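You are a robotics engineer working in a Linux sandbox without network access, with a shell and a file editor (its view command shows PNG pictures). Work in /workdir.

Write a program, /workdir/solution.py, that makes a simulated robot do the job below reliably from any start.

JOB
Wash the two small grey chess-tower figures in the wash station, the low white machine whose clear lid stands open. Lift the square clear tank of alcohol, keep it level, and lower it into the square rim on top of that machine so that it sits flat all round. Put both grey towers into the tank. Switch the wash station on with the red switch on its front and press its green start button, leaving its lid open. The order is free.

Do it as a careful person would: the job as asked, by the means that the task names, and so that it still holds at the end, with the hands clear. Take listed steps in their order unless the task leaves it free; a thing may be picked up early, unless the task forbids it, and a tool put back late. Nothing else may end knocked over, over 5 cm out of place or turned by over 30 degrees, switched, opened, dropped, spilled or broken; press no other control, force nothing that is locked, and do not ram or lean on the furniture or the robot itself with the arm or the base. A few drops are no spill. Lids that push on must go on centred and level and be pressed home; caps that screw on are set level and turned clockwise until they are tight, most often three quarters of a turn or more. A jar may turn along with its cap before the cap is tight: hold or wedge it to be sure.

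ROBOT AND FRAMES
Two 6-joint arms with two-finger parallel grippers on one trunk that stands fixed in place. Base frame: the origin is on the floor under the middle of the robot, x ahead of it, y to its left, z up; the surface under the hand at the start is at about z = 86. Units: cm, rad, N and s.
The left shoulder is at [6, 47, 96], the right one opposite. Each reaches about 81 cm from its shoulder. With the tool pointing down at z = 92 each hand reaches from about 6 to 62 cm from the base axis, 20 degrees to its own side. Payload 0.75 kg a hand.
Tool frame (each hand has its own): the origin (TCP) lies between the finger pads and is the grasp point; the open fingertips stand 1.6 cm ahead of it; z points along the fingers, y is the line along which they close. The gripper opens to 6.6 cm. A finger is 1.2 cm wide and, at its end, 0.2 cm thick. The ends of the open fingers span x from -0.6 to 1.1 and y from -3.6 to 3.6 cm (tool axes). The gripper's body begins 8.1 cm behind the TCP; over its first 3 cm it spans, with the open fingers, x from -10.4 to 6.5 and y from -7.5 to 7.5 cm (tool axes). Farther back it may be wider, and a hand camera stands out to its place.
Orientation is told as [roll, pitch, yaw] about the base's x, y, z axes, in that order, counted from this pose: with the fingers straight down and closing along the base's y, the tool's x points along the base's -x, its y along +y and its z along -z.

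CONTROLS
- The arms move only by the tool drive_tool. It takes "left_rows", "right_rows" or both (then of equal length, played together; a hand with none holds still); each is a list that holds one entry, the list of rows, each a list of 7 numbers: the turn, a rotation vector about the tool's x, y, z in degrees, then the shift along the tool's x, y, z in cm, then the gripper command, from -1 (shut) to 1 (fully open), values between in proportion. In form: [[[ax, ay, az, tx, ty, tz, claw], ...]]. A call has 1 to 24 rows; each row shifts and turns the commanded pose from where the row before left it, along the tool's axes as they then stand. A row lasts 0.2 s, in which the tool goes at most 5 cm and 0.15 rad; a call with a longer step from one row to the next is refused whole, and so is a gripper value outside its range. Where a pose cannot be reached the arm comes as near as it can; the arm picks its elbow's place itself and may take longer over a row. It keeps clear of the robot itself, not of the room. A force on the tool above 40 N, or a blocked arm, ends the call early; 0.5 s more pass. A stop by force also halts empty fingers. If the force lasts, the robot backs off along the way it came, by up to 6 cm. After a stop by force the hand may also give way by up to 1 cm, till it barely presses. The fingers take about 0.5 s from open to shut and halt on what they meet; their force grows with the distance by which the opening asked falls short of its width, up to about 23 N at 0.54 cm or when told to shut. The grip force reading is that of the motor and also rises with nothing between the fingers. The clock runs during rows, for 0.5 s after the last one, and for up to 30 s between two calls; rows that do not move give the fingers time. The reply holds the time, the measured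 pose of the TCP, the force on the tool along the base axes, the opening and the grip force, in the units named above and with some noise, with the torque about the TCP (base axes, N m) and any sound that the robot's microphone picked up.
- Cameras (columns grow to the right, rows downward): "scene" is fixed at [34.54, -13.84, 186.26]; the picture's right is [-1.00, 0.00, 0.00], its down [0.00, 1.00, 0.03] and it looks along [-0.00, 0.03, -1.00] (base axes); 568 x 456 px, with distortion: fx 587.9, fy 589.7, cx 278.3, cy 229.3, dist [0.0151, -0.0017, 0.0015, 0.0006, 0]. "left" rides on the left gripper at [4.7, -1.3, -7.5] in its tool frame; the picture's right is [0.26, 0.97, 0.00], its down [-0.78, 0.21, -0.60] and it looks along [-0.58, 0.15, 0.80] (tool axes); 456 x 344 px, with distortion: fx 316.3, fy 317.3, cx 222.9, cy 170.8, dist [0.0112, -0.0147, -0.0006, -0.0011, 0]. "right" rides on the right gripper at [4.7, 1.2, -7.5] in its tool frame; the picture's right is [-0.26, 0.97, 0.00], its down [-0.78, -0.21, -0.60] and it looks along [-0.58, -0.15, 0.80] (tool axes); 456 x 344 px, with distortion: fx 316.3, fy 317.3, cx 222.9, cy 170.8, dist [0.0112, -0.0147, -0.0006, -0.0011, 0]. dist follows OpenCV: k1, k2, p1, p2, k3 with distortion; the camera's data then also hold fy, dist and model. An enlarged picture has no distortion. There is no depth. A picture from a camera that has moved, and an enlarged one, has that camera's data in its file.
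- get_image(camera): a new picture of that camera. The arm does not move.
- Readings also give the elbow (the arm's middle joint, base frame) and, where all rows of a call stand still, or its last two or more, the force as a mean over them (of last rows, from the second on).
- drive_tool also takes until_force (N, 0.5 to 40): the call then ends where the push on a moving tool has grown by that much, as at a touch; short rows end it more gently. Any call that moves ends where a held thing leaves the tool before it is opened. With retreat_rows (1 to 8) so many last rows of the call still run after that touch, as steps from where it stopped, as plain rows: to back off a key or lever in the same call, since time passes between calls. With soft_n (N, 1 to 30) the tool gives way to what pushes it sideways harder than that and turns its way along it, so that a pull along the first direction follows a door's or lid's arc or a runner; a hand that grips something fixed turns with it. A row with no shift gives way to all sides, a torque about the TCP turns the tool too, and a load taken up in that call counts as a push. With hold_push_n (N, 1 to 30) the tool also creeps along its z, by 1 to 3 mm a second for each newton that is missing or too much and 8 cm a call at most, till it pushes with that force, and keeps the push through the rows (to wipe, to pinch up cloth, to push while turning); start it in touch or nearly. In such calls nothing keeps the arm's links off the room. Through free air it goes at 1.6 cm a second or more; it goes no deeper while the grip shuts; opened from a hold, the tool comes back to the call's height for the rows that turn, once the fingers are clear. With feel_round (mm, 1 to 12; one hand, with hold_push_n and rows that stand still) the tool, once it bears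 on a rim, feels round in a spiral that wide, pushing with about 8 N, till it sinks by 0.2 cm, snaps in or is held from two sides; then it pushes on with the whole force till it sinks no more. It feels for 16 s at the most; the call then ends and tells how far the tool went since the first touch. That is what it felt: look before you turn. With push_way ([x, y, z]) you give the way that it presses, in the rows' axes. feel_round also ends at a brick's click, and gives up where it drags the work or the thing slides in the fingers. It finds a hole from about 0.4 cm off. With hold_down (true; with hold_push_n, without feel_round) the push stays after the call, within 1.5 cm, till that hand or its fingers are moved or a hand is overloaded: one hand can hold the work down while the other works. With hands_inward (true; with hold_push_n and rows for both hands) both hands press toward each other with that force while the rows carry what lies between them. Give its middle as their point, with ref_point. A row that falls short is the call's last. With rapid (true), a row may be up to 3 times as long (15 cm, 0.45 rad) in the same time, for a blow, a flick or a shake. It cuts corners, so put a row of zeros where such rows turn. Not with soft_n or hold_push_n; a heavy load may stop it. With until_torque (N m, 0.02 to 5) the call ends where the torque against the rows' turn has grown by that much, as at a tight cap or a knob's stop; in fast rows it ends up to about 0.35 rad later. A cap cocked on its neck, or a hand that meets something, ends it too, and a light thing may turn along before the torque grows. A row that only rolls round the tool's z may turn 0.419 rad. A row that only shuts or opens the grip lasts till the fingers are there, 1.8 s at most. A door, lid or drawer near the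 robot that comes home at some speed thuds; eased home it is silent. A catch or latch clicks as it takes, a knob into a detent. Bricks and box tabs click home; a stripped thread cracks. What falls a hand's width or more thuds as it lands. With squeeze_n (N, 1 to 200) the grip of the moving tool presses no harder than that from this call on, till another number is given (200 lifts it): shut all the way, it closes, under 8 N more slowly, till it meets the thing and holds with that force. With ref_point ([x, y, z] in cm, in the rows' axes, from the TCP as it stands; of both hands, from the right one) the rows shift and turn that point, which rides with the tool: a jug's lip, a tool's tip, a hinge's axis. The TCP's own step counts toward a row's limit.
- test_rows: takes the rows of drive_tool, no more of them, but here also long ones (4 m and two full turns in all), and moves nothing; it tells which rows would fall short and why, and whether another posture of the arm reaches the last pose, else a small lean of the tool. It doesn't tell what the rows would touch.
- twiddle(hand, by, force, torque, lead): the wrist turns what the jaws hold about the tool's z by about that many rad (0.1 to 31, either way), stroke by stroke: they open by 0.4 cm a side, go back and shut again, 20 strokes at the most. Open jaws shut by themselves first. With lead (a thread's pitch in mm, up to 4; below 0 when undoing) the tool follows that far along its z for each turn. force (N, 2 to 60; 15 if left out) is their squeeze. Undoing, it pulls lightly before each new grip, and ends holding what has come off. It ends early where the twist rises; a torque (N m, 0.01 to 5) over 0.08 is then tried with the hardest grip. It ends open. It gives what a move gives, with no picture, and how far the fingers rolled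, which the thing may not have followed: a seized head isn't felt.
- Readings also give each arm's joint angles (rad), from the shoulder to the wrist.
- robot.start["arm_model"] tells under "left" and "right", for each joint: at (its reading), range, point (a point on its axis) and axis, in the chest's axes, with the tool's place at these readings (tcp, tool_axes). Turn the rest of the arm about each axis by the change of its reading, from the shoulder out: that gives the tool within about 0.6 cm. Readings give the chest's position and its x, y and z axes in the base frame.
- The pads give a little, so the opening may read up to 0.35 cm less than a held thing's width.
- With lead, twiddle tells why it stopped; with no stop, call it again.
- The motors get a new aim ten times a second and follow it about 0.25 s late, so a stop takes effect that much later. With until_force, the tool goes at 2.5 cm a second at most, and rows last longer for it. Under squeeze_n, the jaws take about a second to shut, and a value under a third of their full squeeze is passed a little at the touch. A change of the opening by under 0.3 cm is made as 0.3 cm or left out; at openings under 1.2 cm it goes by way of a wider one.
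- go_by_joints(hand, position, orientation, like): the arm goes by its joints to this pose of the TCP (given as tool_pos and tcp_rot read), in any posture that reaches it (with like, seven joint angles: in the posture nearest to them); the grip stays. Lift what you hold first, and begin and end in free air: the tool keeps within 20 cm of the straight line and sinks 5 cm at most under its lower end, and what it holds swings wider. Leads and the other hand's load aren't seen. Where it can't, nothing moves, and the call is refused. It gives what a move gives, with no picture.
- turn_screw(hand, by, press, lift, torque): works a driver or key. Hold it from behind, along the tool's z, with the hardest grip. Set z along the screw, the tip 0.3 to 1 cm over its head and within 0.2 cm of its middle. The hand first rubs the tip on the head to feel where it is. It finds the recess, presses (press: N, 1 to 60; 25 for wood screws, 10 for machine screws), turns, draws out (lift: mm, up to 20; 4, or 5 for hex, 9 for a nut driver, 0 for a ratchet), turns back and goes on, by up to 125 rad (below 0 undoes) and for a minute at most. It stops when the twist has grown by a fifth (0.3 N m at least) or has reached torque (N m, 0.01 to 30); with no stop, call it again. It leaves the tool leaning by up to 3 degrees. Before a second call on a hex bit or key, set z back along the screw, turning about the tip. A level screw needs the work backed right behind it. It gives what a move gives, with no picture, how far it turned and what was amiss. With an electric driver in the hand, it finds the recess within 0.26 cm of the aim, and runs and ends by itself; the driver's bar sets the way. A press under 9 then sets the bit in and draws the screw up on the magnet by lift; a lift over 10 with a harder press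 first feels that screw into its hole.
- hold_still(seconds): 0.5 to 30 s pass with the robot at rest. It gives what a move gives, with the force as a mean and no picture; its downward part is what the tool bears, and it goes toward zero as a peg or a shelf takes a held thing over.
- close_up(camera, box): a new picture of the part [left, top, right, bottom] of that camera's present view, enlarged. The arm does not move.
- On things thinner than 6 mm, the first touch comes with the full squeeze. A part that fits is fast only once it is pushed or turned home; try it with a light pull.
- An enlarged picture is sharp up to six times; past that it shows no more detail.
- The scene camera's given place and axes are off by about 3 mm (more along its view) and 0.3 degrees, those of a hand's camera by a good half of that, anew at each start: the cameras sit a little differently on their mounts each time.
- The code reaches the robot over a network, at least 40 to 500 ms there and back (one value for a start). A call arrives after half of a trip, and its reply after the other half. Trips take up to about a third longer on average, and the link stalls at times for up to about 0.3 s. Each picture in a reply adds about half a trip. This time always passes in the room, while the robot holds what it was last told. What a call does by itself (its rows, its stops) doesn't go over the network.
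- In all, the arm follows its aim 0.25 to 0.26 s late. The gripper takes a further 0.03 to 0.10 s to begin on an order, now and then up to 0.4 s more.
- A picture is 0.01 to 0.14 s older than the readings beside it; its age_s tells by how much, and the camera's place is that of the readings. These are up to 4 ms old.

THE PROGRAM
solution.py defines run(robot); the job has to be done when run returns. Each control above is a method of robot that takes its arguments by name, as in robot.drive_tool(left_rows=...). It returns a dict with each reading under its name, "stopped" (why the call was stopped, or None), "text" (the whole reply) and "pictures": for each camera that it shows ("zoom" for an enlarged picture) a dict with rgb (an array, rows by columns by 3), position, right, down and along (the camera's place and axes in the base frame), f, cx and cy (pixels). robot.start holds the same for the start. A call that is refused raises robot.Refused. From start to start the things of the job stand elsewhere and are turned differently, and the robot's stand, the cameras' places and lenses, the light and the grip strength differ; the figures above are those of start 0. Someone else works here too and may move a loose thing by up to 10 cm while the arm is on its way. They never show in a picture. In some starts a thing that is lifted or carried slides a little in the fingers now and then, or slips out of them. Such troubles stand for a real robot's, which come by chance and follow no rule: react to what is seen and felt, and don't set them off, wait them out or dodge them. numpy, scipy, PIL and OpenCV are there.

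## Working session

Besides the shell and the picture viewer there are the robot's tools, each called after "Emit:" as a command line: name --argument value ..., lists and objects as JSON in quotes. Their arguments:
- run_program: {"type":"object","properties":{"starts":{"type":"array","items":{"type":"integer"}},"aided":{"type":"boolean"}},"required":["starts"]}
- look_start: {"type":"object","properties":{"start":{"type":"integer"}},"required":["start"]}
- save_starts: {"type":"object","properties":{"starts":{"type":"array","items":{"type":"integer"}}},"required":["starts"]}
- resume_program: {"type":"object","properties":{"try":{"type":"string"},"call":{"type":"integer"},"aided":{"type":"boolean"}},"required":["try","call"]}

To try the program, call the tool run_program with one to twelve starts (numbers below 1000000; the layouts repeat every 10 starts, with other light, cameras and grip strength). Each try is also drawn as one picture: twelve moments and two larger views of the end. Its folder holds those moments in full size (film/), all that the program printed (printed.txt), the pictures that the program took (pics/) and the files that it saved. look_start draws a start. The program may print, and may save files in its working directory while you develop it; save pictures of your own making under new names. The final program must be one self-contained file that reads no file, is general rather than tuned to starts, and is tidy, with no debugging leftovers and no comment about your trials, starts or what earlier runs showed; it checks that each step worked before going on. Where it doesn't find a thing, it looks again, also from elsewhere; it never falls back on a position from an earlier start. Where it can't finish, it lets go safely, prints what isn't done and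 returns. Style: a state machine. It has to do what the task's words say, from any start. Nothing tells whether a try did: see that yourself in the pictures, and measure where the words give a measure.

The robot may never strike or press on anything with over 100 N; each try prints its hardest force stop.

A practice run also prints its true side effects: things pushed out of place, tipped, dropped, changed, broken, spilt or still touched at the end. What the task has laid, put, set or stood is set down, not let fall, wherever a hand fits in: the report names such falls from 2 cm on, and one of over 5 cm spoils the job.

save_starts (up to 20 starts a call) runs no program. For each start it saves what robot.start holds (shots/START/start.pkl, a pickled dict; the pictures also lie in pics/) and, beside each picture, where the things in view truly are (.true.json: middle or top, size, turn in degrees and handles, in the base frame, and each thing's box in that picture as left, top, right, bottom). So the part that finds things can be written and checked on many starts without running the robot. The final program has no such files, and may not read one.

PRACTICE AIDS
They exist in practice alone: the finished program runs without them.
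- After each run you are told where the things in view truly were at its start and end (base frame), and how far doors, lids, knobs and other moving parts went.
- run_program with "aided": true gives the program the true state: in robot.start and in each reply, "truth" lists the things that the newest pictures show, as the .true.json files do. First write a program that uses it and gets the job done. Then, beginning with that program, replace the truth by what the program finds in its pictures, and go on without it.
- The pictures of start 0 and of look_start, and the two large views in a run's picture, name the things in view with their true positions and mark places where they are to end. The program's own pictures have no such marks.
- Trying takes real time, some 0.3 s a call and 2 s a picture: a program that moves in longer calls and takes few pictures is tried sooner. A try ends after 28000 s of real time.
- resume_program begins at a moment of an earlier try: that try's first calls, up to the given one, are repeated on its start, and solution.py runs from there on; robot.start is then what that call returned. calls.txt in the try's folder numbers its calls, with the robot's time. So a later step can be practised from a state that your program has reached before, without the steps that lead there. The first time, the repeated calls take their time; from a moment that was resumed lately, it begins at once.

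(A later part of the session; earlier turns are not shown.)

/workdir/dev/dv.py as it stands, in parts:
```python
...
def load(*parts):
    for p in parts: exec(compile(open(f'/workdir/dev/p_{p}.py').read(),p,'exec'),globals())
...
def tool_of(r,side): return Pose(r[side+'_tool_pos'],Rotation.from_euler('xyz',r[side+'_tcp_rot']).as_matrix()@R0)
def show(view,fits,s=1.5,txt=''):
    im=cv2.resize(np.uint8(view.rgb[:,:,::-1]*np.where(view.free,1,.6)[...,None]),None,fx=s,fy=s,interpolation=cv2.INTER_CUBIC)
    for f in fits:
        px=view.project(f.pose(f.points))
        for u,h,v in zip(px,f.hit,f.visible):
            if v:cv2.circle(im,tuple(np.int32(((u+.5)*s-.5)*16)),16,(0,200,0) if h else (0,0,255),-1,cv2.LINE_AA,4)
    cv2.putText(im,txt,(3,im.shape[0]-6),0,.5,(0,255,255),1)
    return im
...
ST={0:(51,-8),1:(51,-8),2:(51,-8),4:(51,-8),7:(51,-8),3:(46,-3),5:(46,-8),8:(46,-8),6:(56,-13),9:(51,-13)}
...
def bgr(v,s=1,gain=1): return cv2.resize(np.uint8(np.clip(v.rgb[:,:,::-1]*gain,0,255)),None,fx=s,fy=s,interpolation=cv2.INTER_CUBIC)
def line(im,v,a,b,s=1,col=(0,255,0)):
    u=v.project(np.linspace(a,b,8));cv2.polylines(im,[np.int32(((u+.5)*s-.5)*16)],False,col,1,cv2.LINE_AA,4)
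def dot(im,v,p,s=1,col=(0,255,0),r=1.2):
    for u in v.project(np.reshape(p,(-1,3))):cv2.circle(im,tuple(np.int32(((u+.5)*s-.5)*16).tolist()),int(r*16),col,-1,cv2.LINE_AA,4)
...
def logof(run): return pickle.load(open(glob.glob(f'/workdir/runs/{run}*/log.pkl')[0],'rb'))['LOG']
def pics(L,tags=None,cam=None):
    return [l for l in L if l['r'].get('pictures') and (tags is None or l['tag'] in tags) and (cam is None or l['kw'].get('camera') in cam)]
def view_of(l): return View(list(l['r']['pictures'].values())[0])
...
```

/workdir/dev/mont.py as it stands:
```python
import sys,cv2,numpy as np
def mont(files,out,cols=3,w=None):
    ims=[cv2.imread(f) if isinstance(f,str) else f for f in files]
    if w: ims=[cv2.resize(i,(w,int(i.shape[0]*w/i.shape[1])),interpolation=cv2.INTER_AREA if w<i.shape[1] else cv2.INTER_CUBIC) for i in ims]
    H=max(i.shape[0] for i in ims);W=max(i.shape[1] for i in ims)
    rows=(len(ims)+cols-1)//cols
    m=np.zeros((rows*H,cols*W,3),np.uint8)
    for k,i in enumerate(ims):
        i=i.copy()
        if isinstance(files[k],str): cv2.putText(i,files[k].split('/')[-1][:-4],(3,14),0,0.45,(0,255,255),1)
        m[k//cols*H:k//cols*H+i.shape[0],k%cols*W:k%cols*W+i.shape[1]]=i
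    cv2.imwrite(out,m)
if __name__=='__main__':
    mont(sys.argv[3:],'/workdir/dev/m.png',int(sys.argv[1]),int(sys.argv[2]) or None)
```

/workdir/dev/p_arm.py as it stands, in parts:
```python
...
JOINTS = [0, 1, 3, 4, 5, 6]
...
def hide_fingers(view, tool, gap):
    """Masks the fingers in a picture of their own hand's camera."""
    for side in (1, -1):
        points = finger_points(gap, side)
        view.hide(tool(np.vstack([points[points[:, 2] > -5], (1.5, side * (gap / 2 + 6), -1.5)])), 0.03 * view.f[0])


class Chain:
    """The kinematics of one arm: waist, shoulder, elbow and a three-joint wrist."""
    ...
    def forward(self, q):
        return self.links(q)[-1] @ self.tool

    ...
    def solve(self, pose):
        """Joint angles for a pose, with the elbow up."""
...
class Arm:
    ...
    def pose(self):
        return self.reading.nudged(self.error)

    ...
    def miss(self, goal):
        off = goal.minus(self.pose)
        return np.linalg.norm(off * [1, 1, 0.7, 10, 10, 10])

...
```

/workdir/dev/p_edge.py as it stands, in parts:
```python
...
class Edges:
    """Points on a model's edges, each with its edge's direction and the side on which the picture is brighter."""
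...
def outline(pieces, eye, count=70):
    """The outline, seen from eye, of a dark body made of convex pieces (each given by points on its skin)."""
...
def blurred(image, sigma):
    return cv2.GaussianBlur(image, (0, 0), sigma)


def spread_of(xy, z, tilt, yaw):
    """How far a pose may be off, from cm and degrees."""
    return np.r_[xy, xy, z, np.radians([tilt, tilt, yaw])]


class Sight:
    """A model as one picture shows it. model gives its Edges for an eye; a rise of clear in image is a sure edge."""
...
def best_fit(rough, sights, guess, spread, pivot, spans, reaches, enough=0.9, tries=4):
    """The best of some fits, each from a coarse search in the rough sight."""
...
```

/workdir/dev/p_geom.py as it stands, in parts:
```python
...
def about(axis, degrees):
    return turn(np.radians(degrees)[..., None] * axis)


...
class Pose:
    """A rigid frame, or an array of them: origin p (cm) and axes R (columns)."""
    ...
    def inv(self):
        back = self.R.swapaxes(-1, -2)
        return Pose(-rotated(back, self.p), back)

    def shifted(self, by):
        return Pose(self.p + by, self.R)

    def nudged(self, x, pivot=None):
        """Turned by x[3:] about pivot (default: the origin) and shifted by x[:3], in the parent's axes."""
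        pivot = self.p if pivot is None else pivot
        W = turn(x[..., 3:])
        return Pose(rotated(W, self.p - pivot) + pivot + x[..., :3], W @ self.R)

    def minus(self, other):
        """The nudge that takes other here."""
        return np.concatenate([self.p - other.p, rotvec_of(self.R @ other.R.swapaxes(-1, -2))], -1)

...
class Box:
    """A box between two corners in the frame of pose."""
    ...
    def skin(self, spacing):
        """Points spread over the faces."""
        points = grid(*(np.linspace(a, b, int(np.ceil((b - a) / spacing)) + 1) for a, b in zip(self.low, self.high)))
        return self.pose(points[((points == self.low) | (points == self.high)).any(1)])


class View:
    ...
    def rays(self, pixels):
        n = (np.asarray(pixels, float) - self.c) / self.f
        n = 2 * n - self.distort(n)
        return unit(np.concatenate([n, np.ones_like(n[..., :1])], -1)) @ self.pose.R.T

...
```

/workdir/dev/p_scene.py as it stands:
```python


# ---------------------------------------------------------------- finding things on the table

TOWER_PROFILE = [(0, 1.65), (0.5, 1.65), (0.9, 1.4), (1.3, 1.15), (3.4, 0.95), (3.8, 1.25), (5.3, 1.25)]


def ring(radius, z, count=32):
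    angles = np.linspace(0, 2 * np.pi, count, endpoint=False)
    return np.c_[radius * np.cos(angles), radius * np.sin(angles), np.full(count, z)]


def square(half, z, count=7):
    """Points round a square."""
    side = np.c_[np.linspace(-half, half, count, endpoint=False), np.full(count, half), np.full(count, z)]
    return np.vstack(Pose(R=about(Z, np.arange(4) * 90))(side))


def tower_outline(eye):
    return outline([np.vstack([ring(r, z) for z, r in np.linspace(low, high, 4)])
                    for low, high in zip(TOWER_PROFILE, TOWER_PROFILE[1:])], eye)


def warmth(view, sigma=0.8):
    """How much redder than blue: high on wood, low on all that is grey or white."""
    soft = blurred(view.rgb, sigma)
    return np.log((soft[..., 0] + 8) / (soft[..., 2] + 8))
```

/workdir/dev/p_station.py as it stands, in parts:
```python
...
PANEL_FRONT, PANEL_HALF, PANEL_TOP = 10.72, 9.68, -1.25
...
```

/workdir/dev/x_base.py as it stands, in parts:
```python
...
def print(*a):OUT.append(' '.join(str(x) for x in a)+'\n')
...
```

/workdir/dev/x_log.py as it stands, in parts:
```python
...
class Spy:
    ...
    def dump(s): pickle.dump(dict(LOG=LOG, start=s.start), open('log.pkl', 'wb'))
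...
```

View /workdir/dev/m.png

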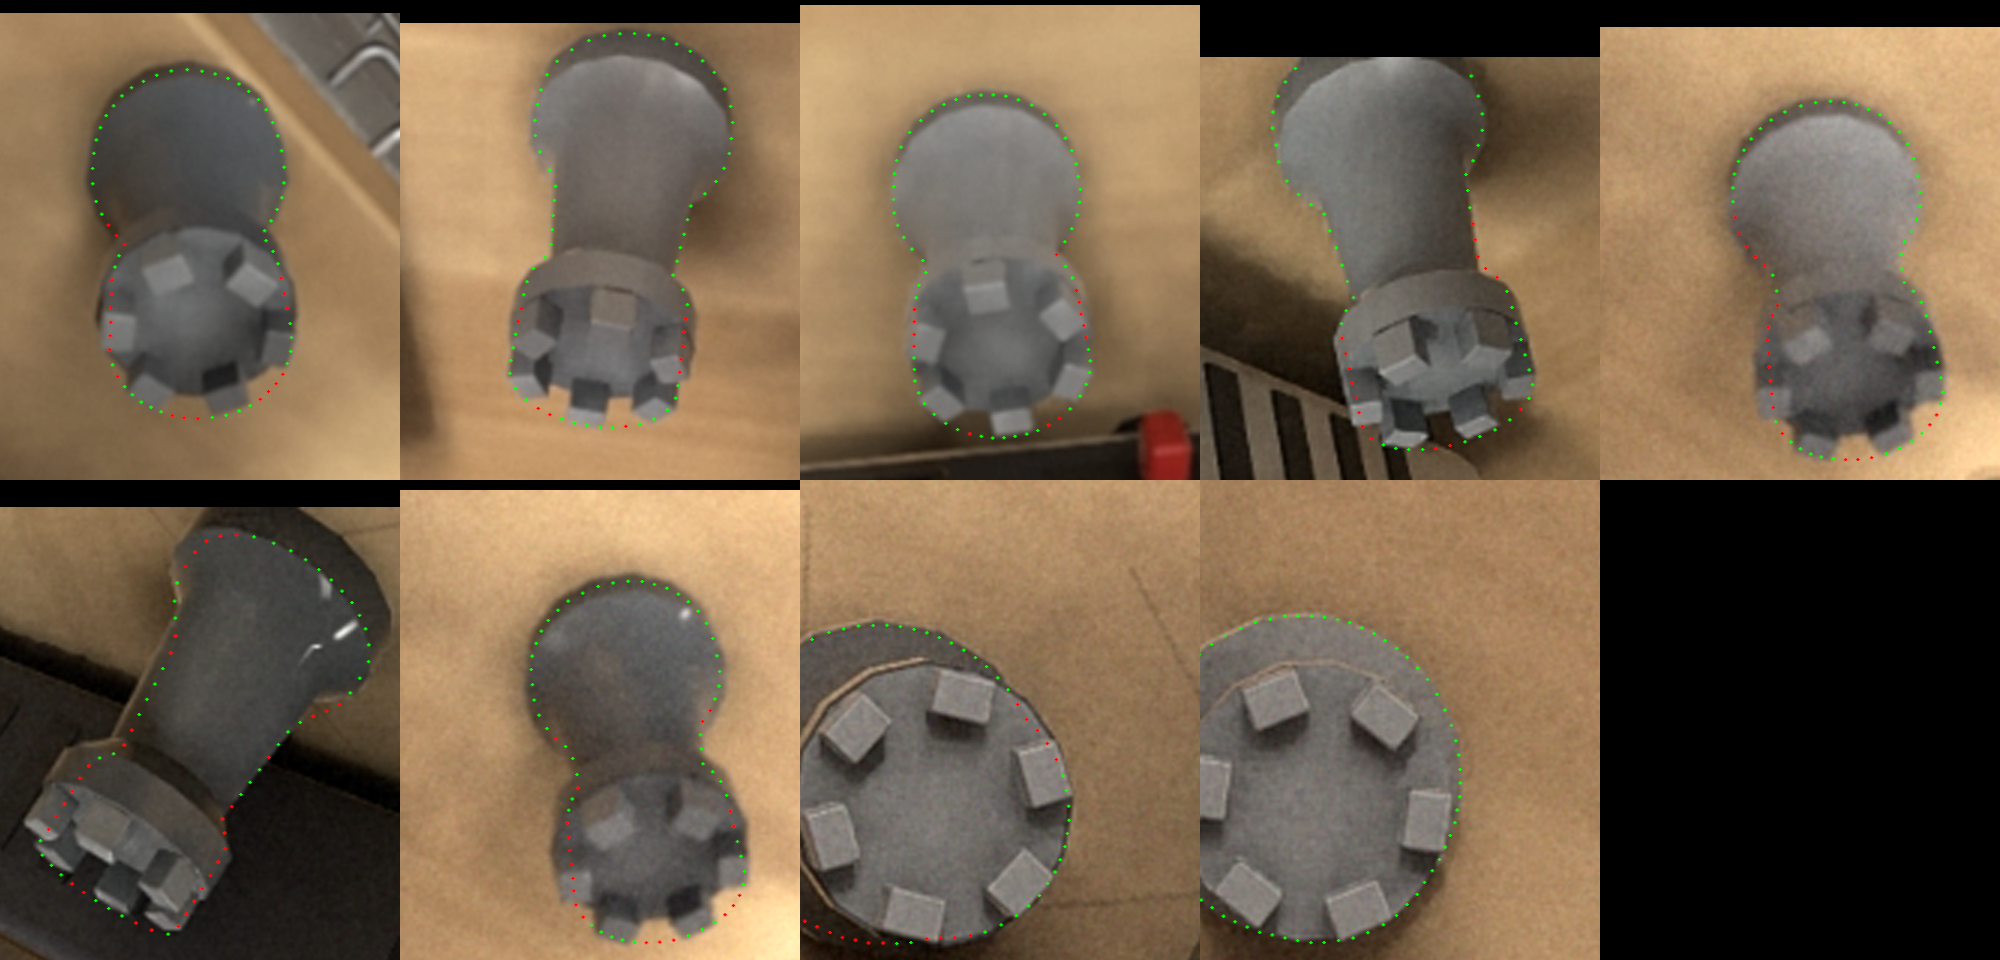

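```bash
cd /workdir/dev; sed -i 's/^TOWER_PROFILE.*/TOWER_PROFILE = [(0, 1.65), (0.6, 1.65), (1.3, 1.15), (3.7, 0.97), (3.85, 1.4), (4.55, 1.4), (4.6, 1.3), (5.25, 1.3)]/' p_scene.py; python c4.py; cp m.png m1.png; python -c "
from dv import *
L=logof('011');P={l['n']:l for l in pics(L)};L=logof('008');Q={l['n']:l for l in pics(L)}
ims=[cv2.rotate(bgr(view_of(l),2,1.7),cv2.ROTATE_180) for l in (P[181],P[197],P[205],P[228])]
mont(ims,'m.png',2)
for t in P[228]['r']['truth']+P[181]['r']['truth']:
    if 'station' in t['name']:print(t)"
```

```text
008 left 1.0 [ 0.29 -0.39  0.01  0.02 -0.07 -0.03]
008 right 1.0 [ 0.16 -0.19  0.04  0.01 -0.03  0.01]
008 15 0.8142857142857143 [ 0.12 -0.1   0.04] 0.09981441497802734
008 44 0.8142857142857143 [ 0.89  0.17 -0.66] 0.14036917686462402
008 69 0.9428571428571428 [ 0.35 -0.2   0.11] 0.1416022777557373
011 left 0.9887005649717514 [ 0.06 -0.05  0.08 -0.02  0.    0.02]
011 right 1.0 [-0.05  0.03  0.59  0.1   0.06  0.02]
011 18 0.7666666666666667 [ 0.34 -0.17  0.03] 0.14431166648864746
011 42 0.8428571428571429 [0.14 0.99 0.09] 0.13955307006835938
011 71 0.6714285714285714 [0.22 0.65 0.12] 0.5367369651794434
011 98 0.8428571428571429 [0.15 1.01 0.09] 0.13350582122802734
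011 6 0.8714285714285714 [ 1.13 -0.58  0.52] 0.15145039558410645
011 7 1.0 [ 1.05 -0.56  0.62] 0.1546626091003418
{'name': 'wash station tank seat', 'top': [51.5, -13.0, 92.0], 'size': [1.2, 1.2], 'yaw': -88.0}
{'name': 'wash station power switch', 'centre': [39.6, -6.4, 89.1], 'handles': [[39.4, -6.4, 89.1]], 'moves': 'slides', 'axis': [0.03, -1.0, 0.0], 'now': 1.4, 'shut_open': [0.0, 1.4]}
{'name': 'wash station start button', 'centre': [40.6, -21.2, 89.1], 'handles': [[40.2, -21.3, 89.1]], 'moves': 'slides', 'axis': [1.0, 0.03, 0.0], 'now': -0.0, 'shut_open': [0.0, 0.3]}
{'name': 'wash station', 'centre': [51.5, -13.0, 89.6], 'size': [21.0, 21.5, 7.2], 'yaw': -88.0, 'tilt': 0, 'foot_top_z': [86.0, 93.2]}
{'name': 'wash station lid', 'centre': [69.3, -12.5, 102.9], 'handles': [[67.4, -12.5, 115.6]], 'moves': 'turns', 'axis': [-0.03, 1.0, 0.0], 'pivot': [62.0, -12.7, 92.4], 'now': 92.0, 'shut_open': [0.0, 92.0]}
{'name': 'wash station tank seat', 'top': [51.0, -13.0, 92.0], 'size': [1.2, 1.2], 'yaw': -90.0}
{'name': 'wash station power switch', 'centre': [39.4, -4.6, 89.1], 'handles': [[39.1, -4.6, 89.1]], 'moves': 'slides', 'axis': [0.0, -1.0, 0.0], 'now': 0.0, 'shut_open': [0.0, 1.4]}
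{'name': 'wash station start button', 'centre': [39.8, -20.9, 89.1], 'handles': [[39.5, -20.9, 89.1]], 'moves': 'slides', 'axis': [1.0, 0.0, 0.0], 'now': -0.0, 'shut_open': [0.0, 0.3]}
{'name': 'wash station', 'centre': [51.0, -13.0, 89.6], 'size': [21.0, 21.5, 7.2], 'yaw': -90.0, 'tilt': 0, 'foot_top_z': [86.0, 93.2]}
{'name': 'wash station lid', 'centre': [68.8, -13.0, 102.9], 'handles': [[66.9, -13.0, 115.6]], 'moves': 'turns', 'axis': [0.0, 1.0, 0.0], 'pivot': [61.5, -13.0, 92.4], 'now': 92.0, 'shut_open': [0.0, 92.0]}
```

View /workdir/dev/m.png

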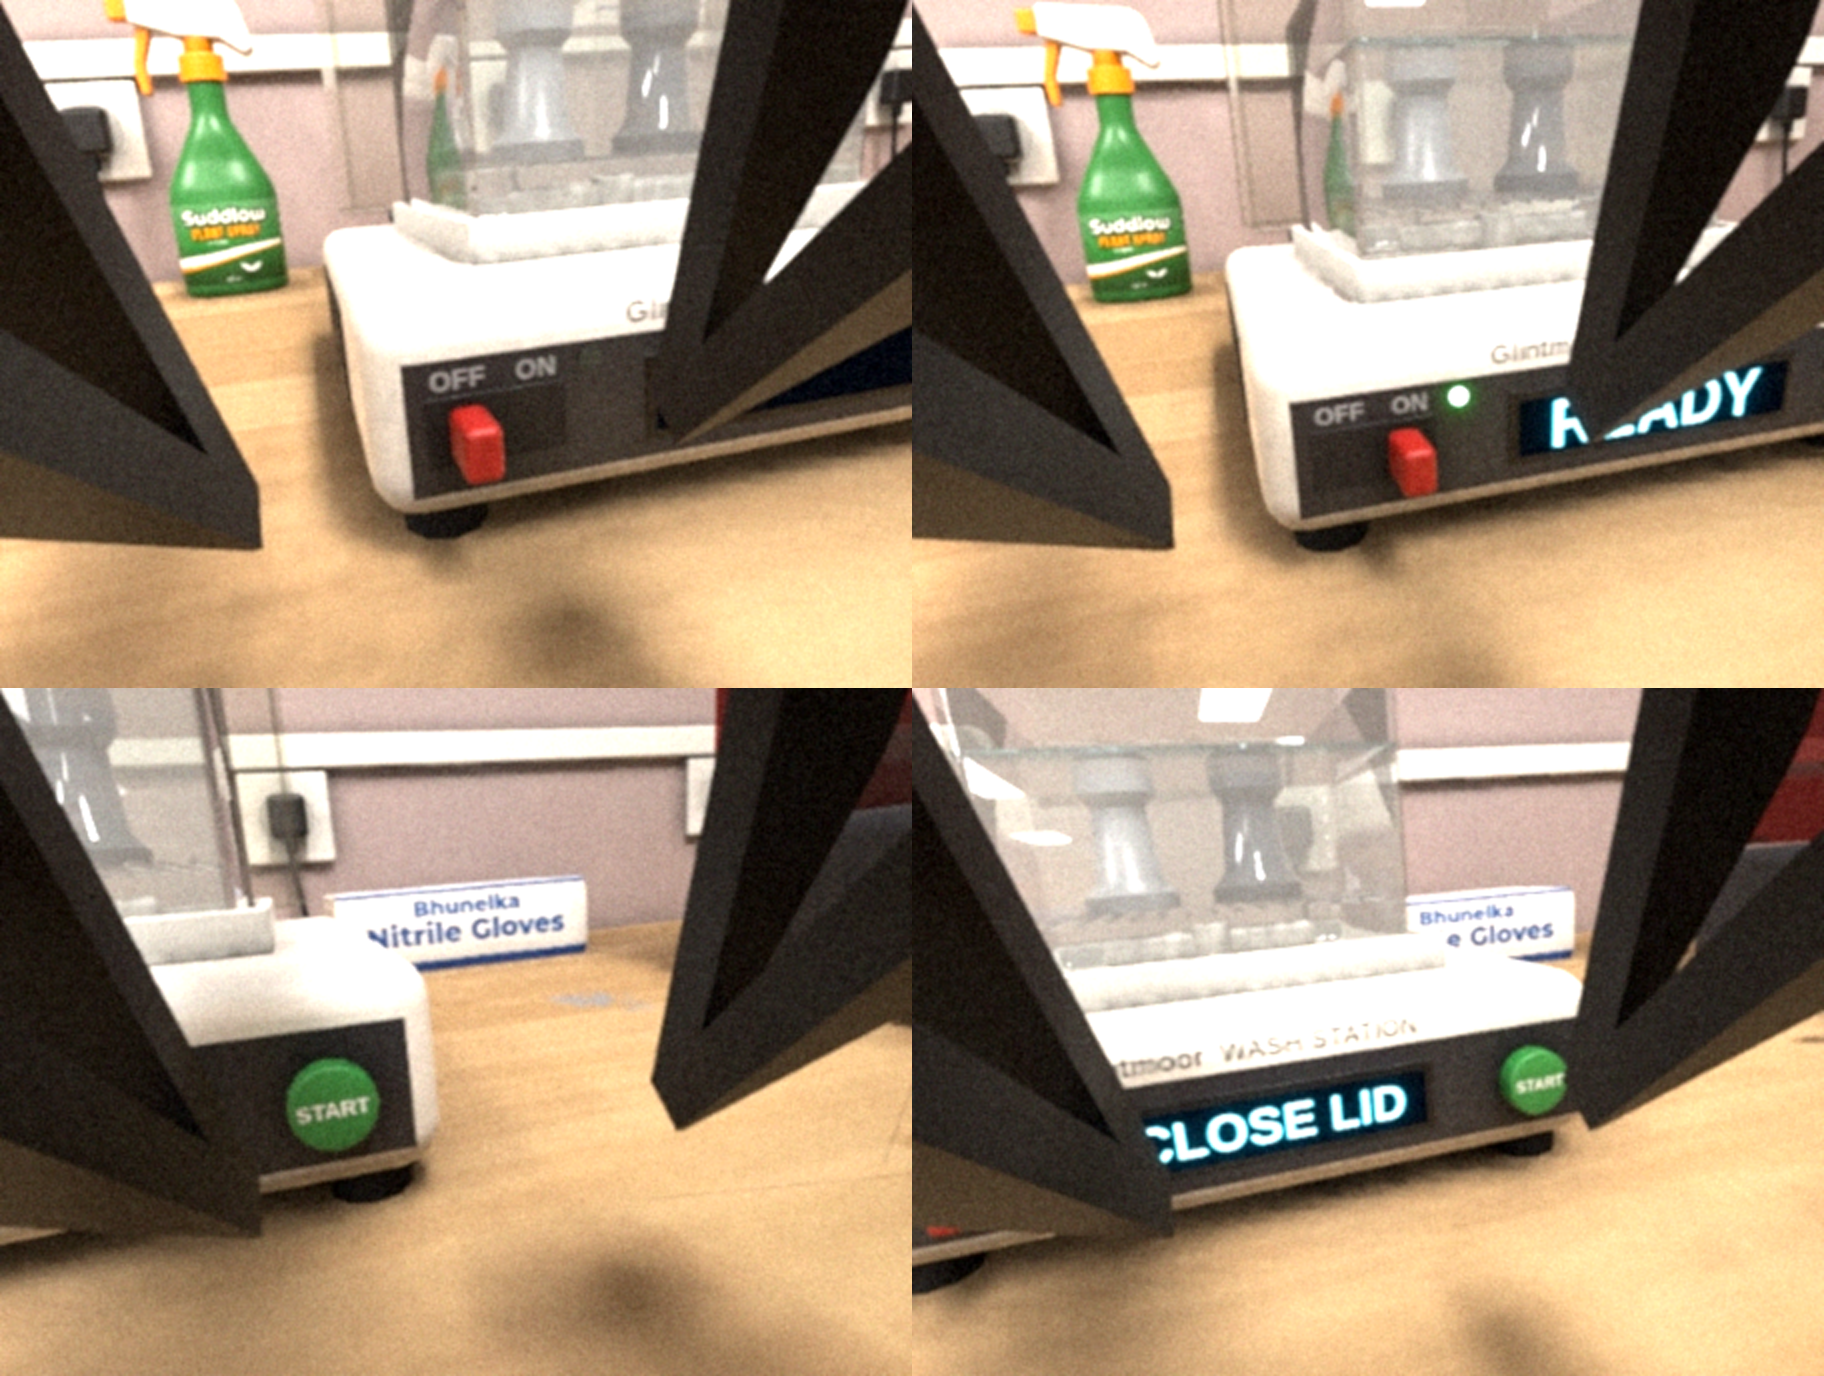

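```bash
cd /workdir/dev; cat > p_panel.py <<'E'


# ---------------------------------------------------------------- the station's controls

PANEL_BOTTOM = -4.55
SWITCH_OFF, SWITCH_TRAVEL = np.array([-11.6, 8.4, -2.9]), 1.4
SWITCH_HALF = np.array([0.7, 0.35, 0.65])
BUTTON_FACE, BUTTON_RADIUS = np.array([-11.5, -7.9, -2.9]), 0.9


def panel_edges(eye):
    """The edges of the dark front panel."""
    middle, half_height = np.array([-PANEL_FRONT, 0, (PANEL_TOP + PANEL_BOTTOM) / 2]), (PANEL_TOP - PANEL_BOTTOM) / 2
    edges = Edges()
    for up in (Z, -Z):
        edges.line("long", middle + up * half_height, Y * (PANEL_HALF - 0.4), up, 40)
    for side in (Y, -Y):
        edges.line("end", middle + side * PANEL_HALF, Z * (half_height - 0.3), side, 10)
    return edges


def switch_outline(eye):
    return outline([Box(Pose(SWITCH_OFF), -SWITCH_HALF, SWITCH_HALF).skin(0.3)], eye, 30)


def button_outline(eye):
    return outline([Pose(BUTTON_FACE, about(Y, 90))(np.vstack([ring(BUTTON_RADIUS, 0), ring(BUTTON_RADIUS, 0.7)]))], eye, 30)


def tint(view, channel):
    """How much one colour channel outweighs the others."""
    soft = np.log(blurred(view.rgb, 0.8) + 12)
    return soft[..., channel] - np.delete(soft, channel, 2).max(2)


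def fit_panel(view, guess, spread, pivot):
    light = np.log(blurred(view.rgb.mean(2), 0.7) + 12)
    rough = Sight(view, light, panel_edges, 0.6)
    sights = [Sight(view, light, panel_edges, 0.05), Sight(view, -tint(view, 1), button_outline, 0.04)]
    return best_fit(rough, sights, guess, spread, pivot, (24, 14, 8, 4, 2.5), (6, 4, 3, 3), 0.85)
E
cat > c5.py <<'E'
from dv import *
ims=[]
for run,ns,e0 in (('011',[178,181,197,202,205,225,228],np.r_[-.05,.03,.59,.097,.062,.019]),('008',[163,166,185,190,193,212],np.r_[0.16,-0.19,0.04,0.01,-0.03,0.01])):
  L=logof(run);P={l['n']:l for l in pics(L)}
  for n in ns:
    l=P[n];v=view_of(l);T=tool_of(l['last'],'right');hide_fingers(v,T,l['last']['right_finger_gap']);v.pose=T.nudged(e0)@T.inv()@v.pose;T1=T.nudged(e0)
    t={t['name']:t for t in l['r']['truth']}['wash station'];S=Pose([*t['centre'][:2],92],about(Z,t['yaw']+90))
    f=fit_panel(v,S,spread_of(.8,.8,2,2),T1.p);e=(S@f.pose.inv()@T1).minus(T);print(run,n,T.p,'%.2f'%f.share,f.visible.sum(),e[:3],np.degrees(e[3:]),f.doubt[:3])
    im=show(v,[f],2);dot(im,v,f.pose(switch_outline(f.pose.inv()(v.pose.p)).points),2,(255,255,0));ims.append(cv2.convertScaleAbs(im[:400,150:800],alpha=1.5))
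mont(ims[:9],'m.png',3)
E
python c5.py
```

```text
011 178 [33.15 -4.3  94.03] 0.64 90 [-1.07 -1.47  0.19] [ 0.79  3.08 -2.23] [0.66 0.29 0.23]
011 181 [35.78 -2.26 92.34] 0.74 46 [ 0.38 -1.74 -0.26] [2.58 3.33 0.98] [0.66 0.3  0.21]
011 197 [34.25 -2.66 93.71] 0.82 55 [ 0.06 -1.7  -0.27] [1.9  3.69 0.38] [0.8  0.42 0.25]
011 202 [ 32.38 -21.13  93.4 ] 0.36 56 [-0.47 -2.17  0.13] [ 6.4   4.18 -1.34] [0.62 0.51 0.43]
011 205 [ 35.06 -20.98  91.66] 0.50 44 [ 2.21 -2.27 -1.27] [2.38 2.65 0.13] [0.42 0.31 0.26]
011 225 [ 29.56 -20.98  93.77] 0.39 56 [-0.56 -2.24  0.2 ] [ 4.59  4.71 -1.88] [0.75 0.73 0.64]
011 228 [ 32.94 -13.08  93.34] 0.74 42 [ 0.17  0.04 -0.4 ] [2.2  3.82 1.8 ] [0.73 1.6  0.37]
008 163 [33.36  2.39 93.28] 0.74 76 [-1.8   0.68  0.71] [-0.09 -0.19  0.26] [0.68 0.43 0.31]
008 166 [35.58  2.43 92.89] 0.49 79 [-0.08  0.06 -0.06] [ 0.11 -1.82  0.13] [0.39 0.26 0.3 ]
008 185 [34.06  2.44 94.54] 0.71 90 [-0.34 -0.29  0.66] [0.98 2.28 3.34] [0.49 0.39 0.29]
008 190 [ 32.26 -15.82  94.52] 0.00 0 [ 0.16 -0.19  0.04] [ 0.57 -1.72  0.57] [1.6 1.6 1.6]
008 193 [ 34.88 -15.79  92.15] 0.00 0 [ 0.16 -0.19  0.04] [ 0.57 -1.72  0.57] [1.6 1.6 1.6]
008 212 [ 29.36 -15.67  94.53] 0.00 0 [ 0.16 -0.19  0.04] [ 0.57 -1.72  0.57] [1.6 1.6 1.6]
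```

View /workdir/dev/m.png

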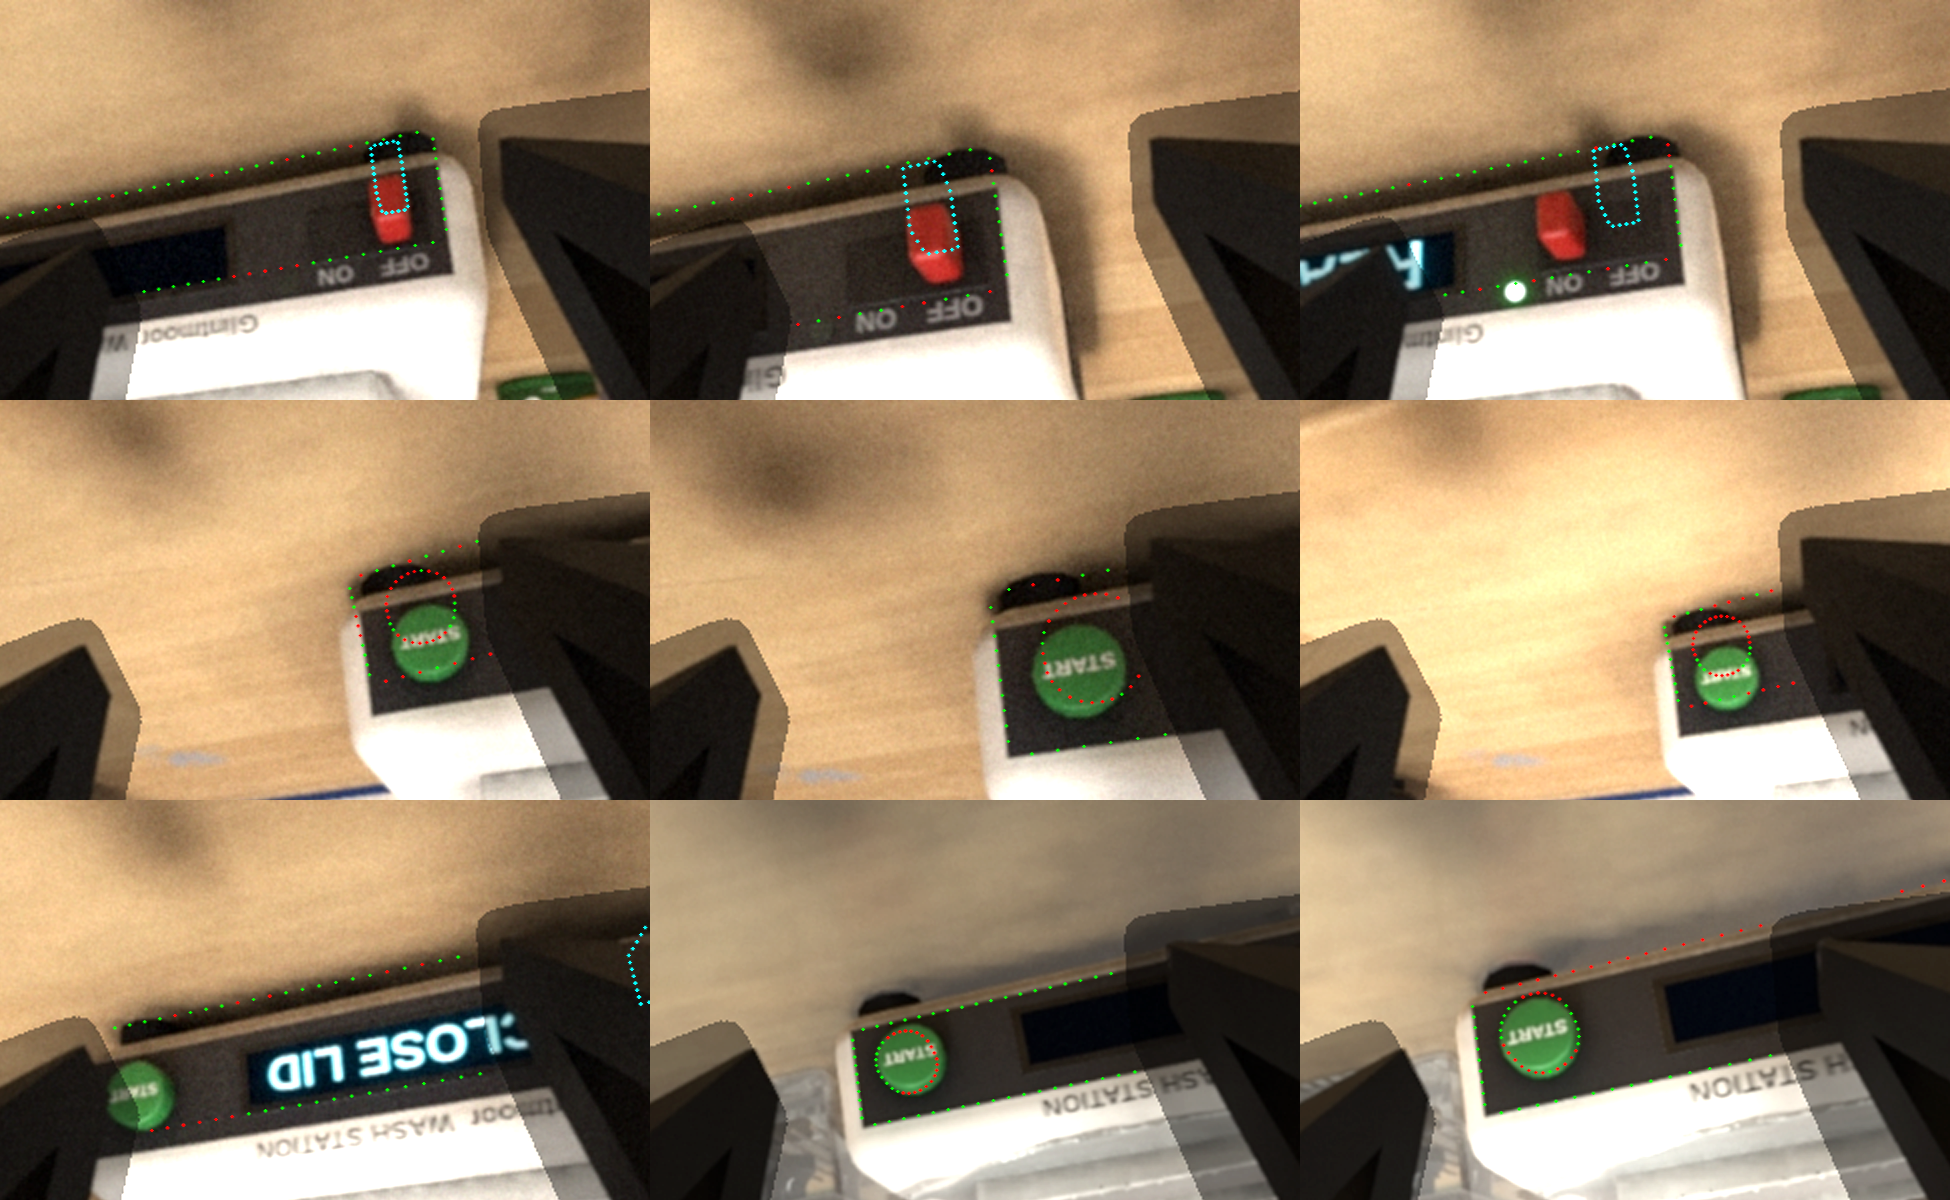

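```bash
cd /workdir/dev; cat > p_panel.py <<'E'


# ---------------------------------------------------------------- the station's controls

PANEL_BOTTOM = -4.4
SWITCH_OFF, SWITCH_TRAVEL = np.array([-11.6, 8.4, -2.9]), 1.4
SWITCH_HALF = np.array([0.7, 0.35, 0.65])
BUTTON_FACE, BUTTON_RADIUS = np.array([-11.5, -7.9, -2.9]), 1.0
RED, GREEN = 0, 1


def panel_edges(eye):
    """Where the dark front panel meets the white body."""
    edges = Edges().line("top", -X * PANEL_FRONT + Z * PANEL_TOP, Y * (PANEL_HALF - 0.4), Z, 40)
    for side in (Y, -Y):
        edges.line("end", -X * PANEL_FRONT + side * PANEL_HALF + Z * (PANEL_TOP - 1.4), 1.1 * Z, side, 10)
    return edges


def panel_foot(eye):
    return Edges().line("foot", -X * PANEL_FRONT + Z * PANEL_BOTTOM, Y * (PANEL_HALF - 0.4), -Z, 40)


def switch_outline(eye, slid=0.0):
    return outline([Box(Pose(SWITCH_OFF - slid * Y), -SWITCH_HALF, SWITCH_HALF).skin(0.3)], eye, 30)


def button_outline(eye):
    return outline([Pose(BUTTON_FACE, about(Y, 90))(np.vstack([ring(BUTTON_RADIUS, 0), ring(BUTTON_RADIUS, 0.7)]))], eye, 30)


def tint(view, channel):
    """How much one colour channel outweighs the others."""
    soft = np.log(blurred(view.rgb, 0.8) + 12)
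    return soft[..., channel] - np.delete(soft, channel, 2).max(2)


def coloured_spot(view, channel, near, area, within=3.5):
    """The middle of the red or green spot of about this area (cm2) that lies nearest to a point, at that point's depth."""
    depth = np.linalg.norm(near - view.pose.p)
    mask = (tint(view, channel) > (0.55, 0.25)[channel]) & (view.free > 0)
    mask = cv2.morphologyEx(np.uint8(mask), cv2.MORPH_CLOSE, np.ones((7, 7), np.uint8))
    _, _, stats, middles = cv2.connectedComponentsWithStats(mask)
    spots = view.pose.p + depth * view.rays(middles)
    size = stats[:, cv2.CC_STAT_AREA] * (depth / view.f[0]) ** 2 / area
    off = np.where((size > 0.35) & (size < 3), np.linalg.norm(spots - near, axis=1), np.inf)
    return spots[off.argmin()] if off.min() < within else None


def fit_panel(view, guess, spread, pivot):
    light = np.log(blurred(view.rgb.mean(2), 0.7) + 12)
    rough = Sight(view, light, panel_edges, 1.0)
    sights = [Sight(view, light, panel_edges, 0.1), Sight(view, light, panel_foot, 0.03), Sight(view, -tint(view, GREEN), button_outline, 0.04),Sight(view, -tint(view, RED), lambda e:switch_outline(e,SLID), 0.04)]
    return best_fit(rough, sights, guess, spread, pivot, (14, 8, 4, 2.5), (6, 4, 3, 3), 0.85)
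E
cat > c5.py <<'E'
from dv import *
import dv
ims=[];out=[]
for run,ns,e0 in (('011',[178,181,197,202,205,225,228],np.r_[-.05,-1.5,.0,.097,.062,.019]),('008',[163,166],np.r_[0.16,-0.19,0.04,0.01,-0.03,0.01])):
  L=logof(run);P={l['n']:l for l in pics(L)}
  for n in ns:
    l=P[n];v=view_of(l);T=tool_of(l['last'],'right');hide_fingers(v,T,l['last']['right_finger_gap']);v.pose=T.nudged(e0)@T.inv()@v.pose;T1=T.nudged(e0)
    tr={t['name']:t for t in l['r']['truth']};t=tr['wash station'];S=Pose([*t['centre'][:2],92],about(Z,t['yaw']+90));dv.SLID=1.4*(n>190)
    if run=='008':S=Pose([*ST[4],92]);print(t['centre'],t['yaw']);S=Pose([*t['centre'][:2],92],about(Z,t['yaw']+90))
    c,ch,a=(SWITCH_OFF-dv.SLID*Y,RED,1.2) if n<200 and run=='011' else (BUTTON_FACE,GREEN,3.1)
    sp=coloured_spot(v,ch,S(c),a);G=S.shifted(sp-S(c))
    f=fit_panel(v,G,spread_of(.5,.5,2,2),sp);e=(S@f.pose.inv()@T1).minus(T);print(run,n,T.p,'%.2f'%f.share,f.visible.sum(),e[:3],np.degrees(e[3:]),f.doubt[:3],{str(k):round(float(f.miss[(f.names==k)&f.visible].mean()),1) for k in set(f.names[f.visible])})
    out.append((run,n,l['last']['right_joint angles'],e))
    im=show(v,[f],2);ims.append(cv2.convertScaleAbs(im[80:400,150:800],alpha=1.5))
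mont(ims[:9],'m.png',3);pickle.dump(out,open('pf.pkl','wb'))
E
python c5.py
```

```text
011 178 [33.15 -4.3  94.03] 0.88 88 [-0.91 -2.08 -0.68] [2.32 3.71 1.29] [0.23 0.04 0.1 ] {'end': 0.1, 'top': 0.4, 'foot': -0.0, 'outline': 0.7}
011 181 [35.78 -2.26 92.34] 0.82 66 [-0.56 -1.53 -0.63] [ 1.68  3.67 -0.3 ] [0.17 0.03 0.07] {'end': 0.0, 'top': 0.1, 'foot': -0.0, 'outline': -0.1}
011 197 [34.25 -2.66 93.71] 0.86 78 [-0.93 -1.72 -0.67] [2.32 3.09 1.04] [0.2  0.04 0.09] {'end': -0.6, 'top': 0.4, 'foot': 0.0, 'outline': 0.9}
011 202 [ 32.38 -21.13  93.4 ] 0.91 54 [-0.25 -2.27 -0.92] [3.43 4.16 0.56] [0.25 0.04 0.1 ] {'end': 0.3, 'top': 1.9, 'foot': 0.1, 'outline': -0.2}
011 205 [ 35.06 -20.98  91.66] 0.94 53 [-0.35 -2.2  -0.9 ] [3.63 2.58 1.43] [0.19 0.04 0.07] {'end': 0.0, 'top': 1.3, 'foot': -0.1, 'outline': -0.1}
011 225 [ 29.56 -20.98  93.77] 0.86 57 [-0.12 -2.78 -1.15] [4.72 4.44 1.03] [0.37 0.05 0.12] {'end': 0.7, 'top': 1.5, 'foot': 0.6, 'outline': -0.2}
011 228 [ 32.94 -13.08  93.34] 1.00 65 [-0.9  -2.17 -0.63] [2.39 4.12 1.2 ] [0.4  0.15 0.14] {'top': 0.3, 'foot': 0.0, 'outline': -0.1}
[52.4, 8.3, 89.6] -91.0
008 163 [33.36  2.39 93.28] 1.00 74 [-0.66 -0.1   0.34] [1.13 0.1  2.12] [0.27 0.07 0.11] {'end': -0.1, 'top': 0.7, 'foot': 0.1, 'outline': -0.3}
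[52.4, 8.3, 89.6] -91.0
008 166 [35.58  2.43 92.89] 1.00 73 [-0.76 -0.07  0.24] [ 1.2  -0.86  2.46] [0.22 0.06 0.09] {'end': -0.1, 'top': 0.7, 'foot': -0.0, 'outline': -0.1}
```

```bash
cd /workdir/dev; cat > c6.py <<'E'
from dv import *
D=pickle.load(open('../runs/011_start9/log.pkl','rb'));P={l['n']:l for l in D['LOG']};ch=Chain(D['start'],'right')
O=[(n,np.array(q)[JOINTS],e,np.r_[.4,.1,.15,.02,.02,.02]) for run,n,q,e in pickle.load(open('pf.pkl','rb')) if run=='011']
q=lambda n:np.array(P[n]['last']['right_joint angles'])[JOINTS]
e0=np.r_[-.05,.03,.59,.097,.062,.019]
O=[(12,q(12),e0,np.r_[.1,.1,.1,.005,.005,.005]),(42,q(42),e0-[.14,.99,.09,0,0,0],np.r_[.2,.2,.3,9,9,9])]+O
# tower in tank: truth vs reading
Q=np.array([o[1] for o in O]);E=np.array([o[2] for o in O]);W=1/np.array([o[3] for o in O]);T=ch.forward(Q)
J=np.stack([ch.forward(Q+1e-5*np.eye(6)[k]).minus(T)/1e-5 for k in range(6)],-1)
B=np.zeros((len(Q),6,3));B[:,:3]=T.R
A=np.concatenate([J,np.tile(np.eye(6)[:,:3],(len(Q),1,1)),B],-1)
for name,sd in(('joint',[.06]*6+[1e-3]*6),('joint+base',[.06]*6+[2]*3+[1e-3]*3),('joint+tool',[.06]*6+[1e-3]*3+[2]*3),('all',[.06]*6+[2]*6)):
  for use in (slice(None),slice(0,1)):
    M=(A*W[...,None])[use].reshape(-1,12);x=np.linalg.solve(M.T@M+np.diag(np.array(sd,float)**-2),M.T@(E*W)[use].ravel());r=E-A@x
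    print(name,use.stop,np.degrees(x[:6]),x[6:])
    for k in(0,1,2,5,8):print('    ',O[k][0],Q[k],r[k,:3],np.degrees(r[k,3:]))
E
python c6.py
```

```text
joint None [-2.6  -2.58  2.78  6.12 -2.02 -3.66] [ 0. -0.  0. -0. -0. -0.]
     12 [0.68 0.04 1.54 0.09 1.41 0.08] [0.61 0.23 0.1 ] [-0.08  1.7   0.28]
     42 [ 1.09  0.52  1.22 -0.13  1.15  0.08] [-0.37 -0.2  -0.22] [ 1.93 -0.36  0.94]
     178 [ 1.28  0.46  1.51 -0.84  1.16  1.61] [-1.08 -0.24  0.01] [ 1.96 -2.19  2.29]
     202 [ 1.14  0.01  2.21 -0.98  0.92  1.75] [ 0.48 -0.04  0.17] [ 2.67 -1.09  2.9 ]
     228 [ 1.22  0.23  1.92 -0.93  1.02  1.72] [-0.61  0.01  0.26] [ 1.92 -1.48  3.16]
joint 1 [-3.42 -0.47 -0.09  7.19  0.21 -4.54] [ 0. -0. -0. -0. -0. -0.]
     12 [0.68 0.04 1.54 0.09 1.41 0.08] [ 0.01 -0.01 -0.  ] [0.07 0.05 0.05]
     42 [ 1.09  0.52  1.22 -0.13  1.15  0.08] [-0.98 -0.31  0.29] [ 2.93 -1.77  1.37]
     178 [ 1.28  0.46  1.51 -0.84  1.16  1.61] [-1.82 -0.24  0.43] [ 3.15 -2.78  4.42]
     202 [ 1.14  0.01  2.21 -0.98  0.92  1.75] [-0.41 -0.24  0.05] [ 3.81 -1.1   5.21]
     228 [ 1.22  0.23  1.92 -0.93  1.02  1.72] [-1.43 -0.13  0.4 ] [ 3.09 -1.68  5.43]
joint+base None [ 2.06 -2.06  3.08  5.76 -2.13  0.74] [ 2.74 -2.18  0.54  0.   -0.   -0.  ]
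     12 [0.68 0.04 1.54 0.09 1.41 0.08] [-0.06  0.04  0.09] [ 0.35  0.65 -0.05]
     42 [ 1.09  0.52  1.22 -0.13  1.15  0.08] [ 0.69 -0.12 -0.11] [ 1.76 -1.12  0.43]
     178 [ 1.28  0.46  1.51 -0.84  1.16  1.61] [-0.39 -0.17 -0.02] [-0.28 -1.77  0.58]
     202 [ 1.14  0.01  2.21 -0.98  0.92  1.75] [-0.15  0.1   0.03] [ 0.41 -0.85  1.11]
     228 [ 1.22  0.23  1.92 -0.93  1.02  1.72] [-0.6   0.11  0.17] [-0.35 -1.14  1.36]
joint+base 1 [-0.63 -0.35 -0.25  6.77 -0.01 -1.74] [ 1.1  -1.45 -0.   -0.   -0.   -0.  ]
     12 [0.68 0.04 1.54 0.09 1.41 0.08] [ 0. -0. -0.] [0.05 0.04 0.02]
     42 [ 1.09  0.52  1.22 -0.13  1.15  0.08] [ 0.05 -0.26  0.28] [ 2.29 -1.77  1.17]
     178 [ 1.28  0.46  1.51 -0.84  1.16  1.61] [-0.95 -0.26  0.38] [ 1.15 -2.21  3.33]
     202 [ 1.14  0.01  2.21 -0.98  0.92  1.75] [-0.36 -0.25 -0.01] [ 1.84 -0.62  4.04]
     228 [ 1.22  0.23  1.92 -0.93  1.02  1.72] [-0.99 -0.16  0.35] [ 1.08 -1.15  4.26]
joint+tool None [-0.79 -1.52  1.59  5.97 -1.69 -2.01] [ 0.   -0.    0.   -0.15 -1.37 -0.01]
     12 [0.68 0.04 1.54 0.09 1.41 0.08] [0.16 0.05 0.27] [0.04 1.37 0.05]
     42 [ 1.09  0.52  1.22 -0.13  1.15  0.08] [-0.33 -0.8  -0.1 ] [ 1.8  -0.59  0.72]
     178 [ 1.28  0.46  1.51 -0.84  1.16  1.61] [ 0.01 -0.12 -0.  ] [ 0.96 -1.87  1.83]
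     202 [ 1.14  0.01  2.21 -0.98  0.92  1.75] [ 0.92  0.01 -0.07] [ 1.69 -0.72  2.4 ]
     228 [ 1.22  0.23  1.92 -0.93  1.02  1.72] [0.15 0.06 0.13] [ 0.92 -1.12  2.66]
joint+tool 1 [-0.63 -0.35 -0.25  6.77 -0.01 -1.74] [ 0.   -0.   -0.   -0.1  -1.81 -0.16]
     12 [0.68 0.04 1.54 0.09 1.41 0.08] [ 0. -0. -0.] [0.05 0.04 0.02]
     42 [ 1.09  0.52  1.22 -0.13  1.15  0.08] [-0.41 -0.85 -0.09] [ 2.29 -1.77  1.17]
     178 [ 1.28  0.46  1.51 -0.84  1.16  1.61] [0.22 0.07 0.02] [ 1.15 -2.21  3.33]
     202 [ 1.14  0.01  2.21 -0.98  0.92  1.75] [ 0.81  0.08 -0.36] [ 1.84 -0.62  4.04]
     228 [ 1.22  0.23  1.92 -0.93  1.02  1.72] [ 0.18  0.17 -0.02] [ 1.08 -1.15  4.26]
all None [ 3.03 -1.98  2.86  5.71 -1.75  1.6 ] [ 3.24 -1.06  1.77  1.14 -1.42  0.95]
     12 [0.68 0.04 1.54 0.09 1.41 0.08] [-0.01  0.08  0.06] [ 0.47  0.35 -0.2 ]
     42 [ 1.09  0.52  1.22 -0.13  1.15  0.08] [ 0.11 -0.14 -0.31] [ 1.8  -1.33  0.33]
     178 [ 1.28  0.46  1.51 -0.84  1.16  1.61] [-0.01 -0.17  0.02] [-0.73 -1.59  0.47]
     202 [ 1.14  0.01  2.21 -0.98  0.92  1.75] [-0.09  0.09  0.05] [-0.03 -0.61  0.99]
     228 [ 1.22  0.23  1.92 -0.93  1.02  1.72] [-0.41  0.1   0.19] [-0.81 -0.91  1.24]
all 1 [ 0.02 -0.33 -0.26  6.67 -0.07 -1.09] [ 0.68 -0.89  0.   -0.07 -1.12 -0.1 ]
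     12 [0.68 0.04 1.54 0.09 1.41 0.08] [ 0. -0.  0.] [0.04 0.03 0.02]
     42 [ 1.09  0.52  1.22 -0.13  1.15  0.08] [ 0.01 -0.61  0.05] [ 2.14 -1.77  1.12]
     178 [ 1.28  0.46  1.51 -0.84  1.16  1.61] [-0.03 -0.06  0.14] [ 0.69 -2.08  3.07]
     202 [ 1.14  0.01  2.21 -0.98  0.92  1.75] [ 0.38 -0.04 -0.24] [ 1.38 -0.51  3.75]
     228 [ 1.22  0.23  1.92 -0.93  1.02  1.72] [-0.16  0.04  0.11] [ 0.62 -1.04  3.98]
```

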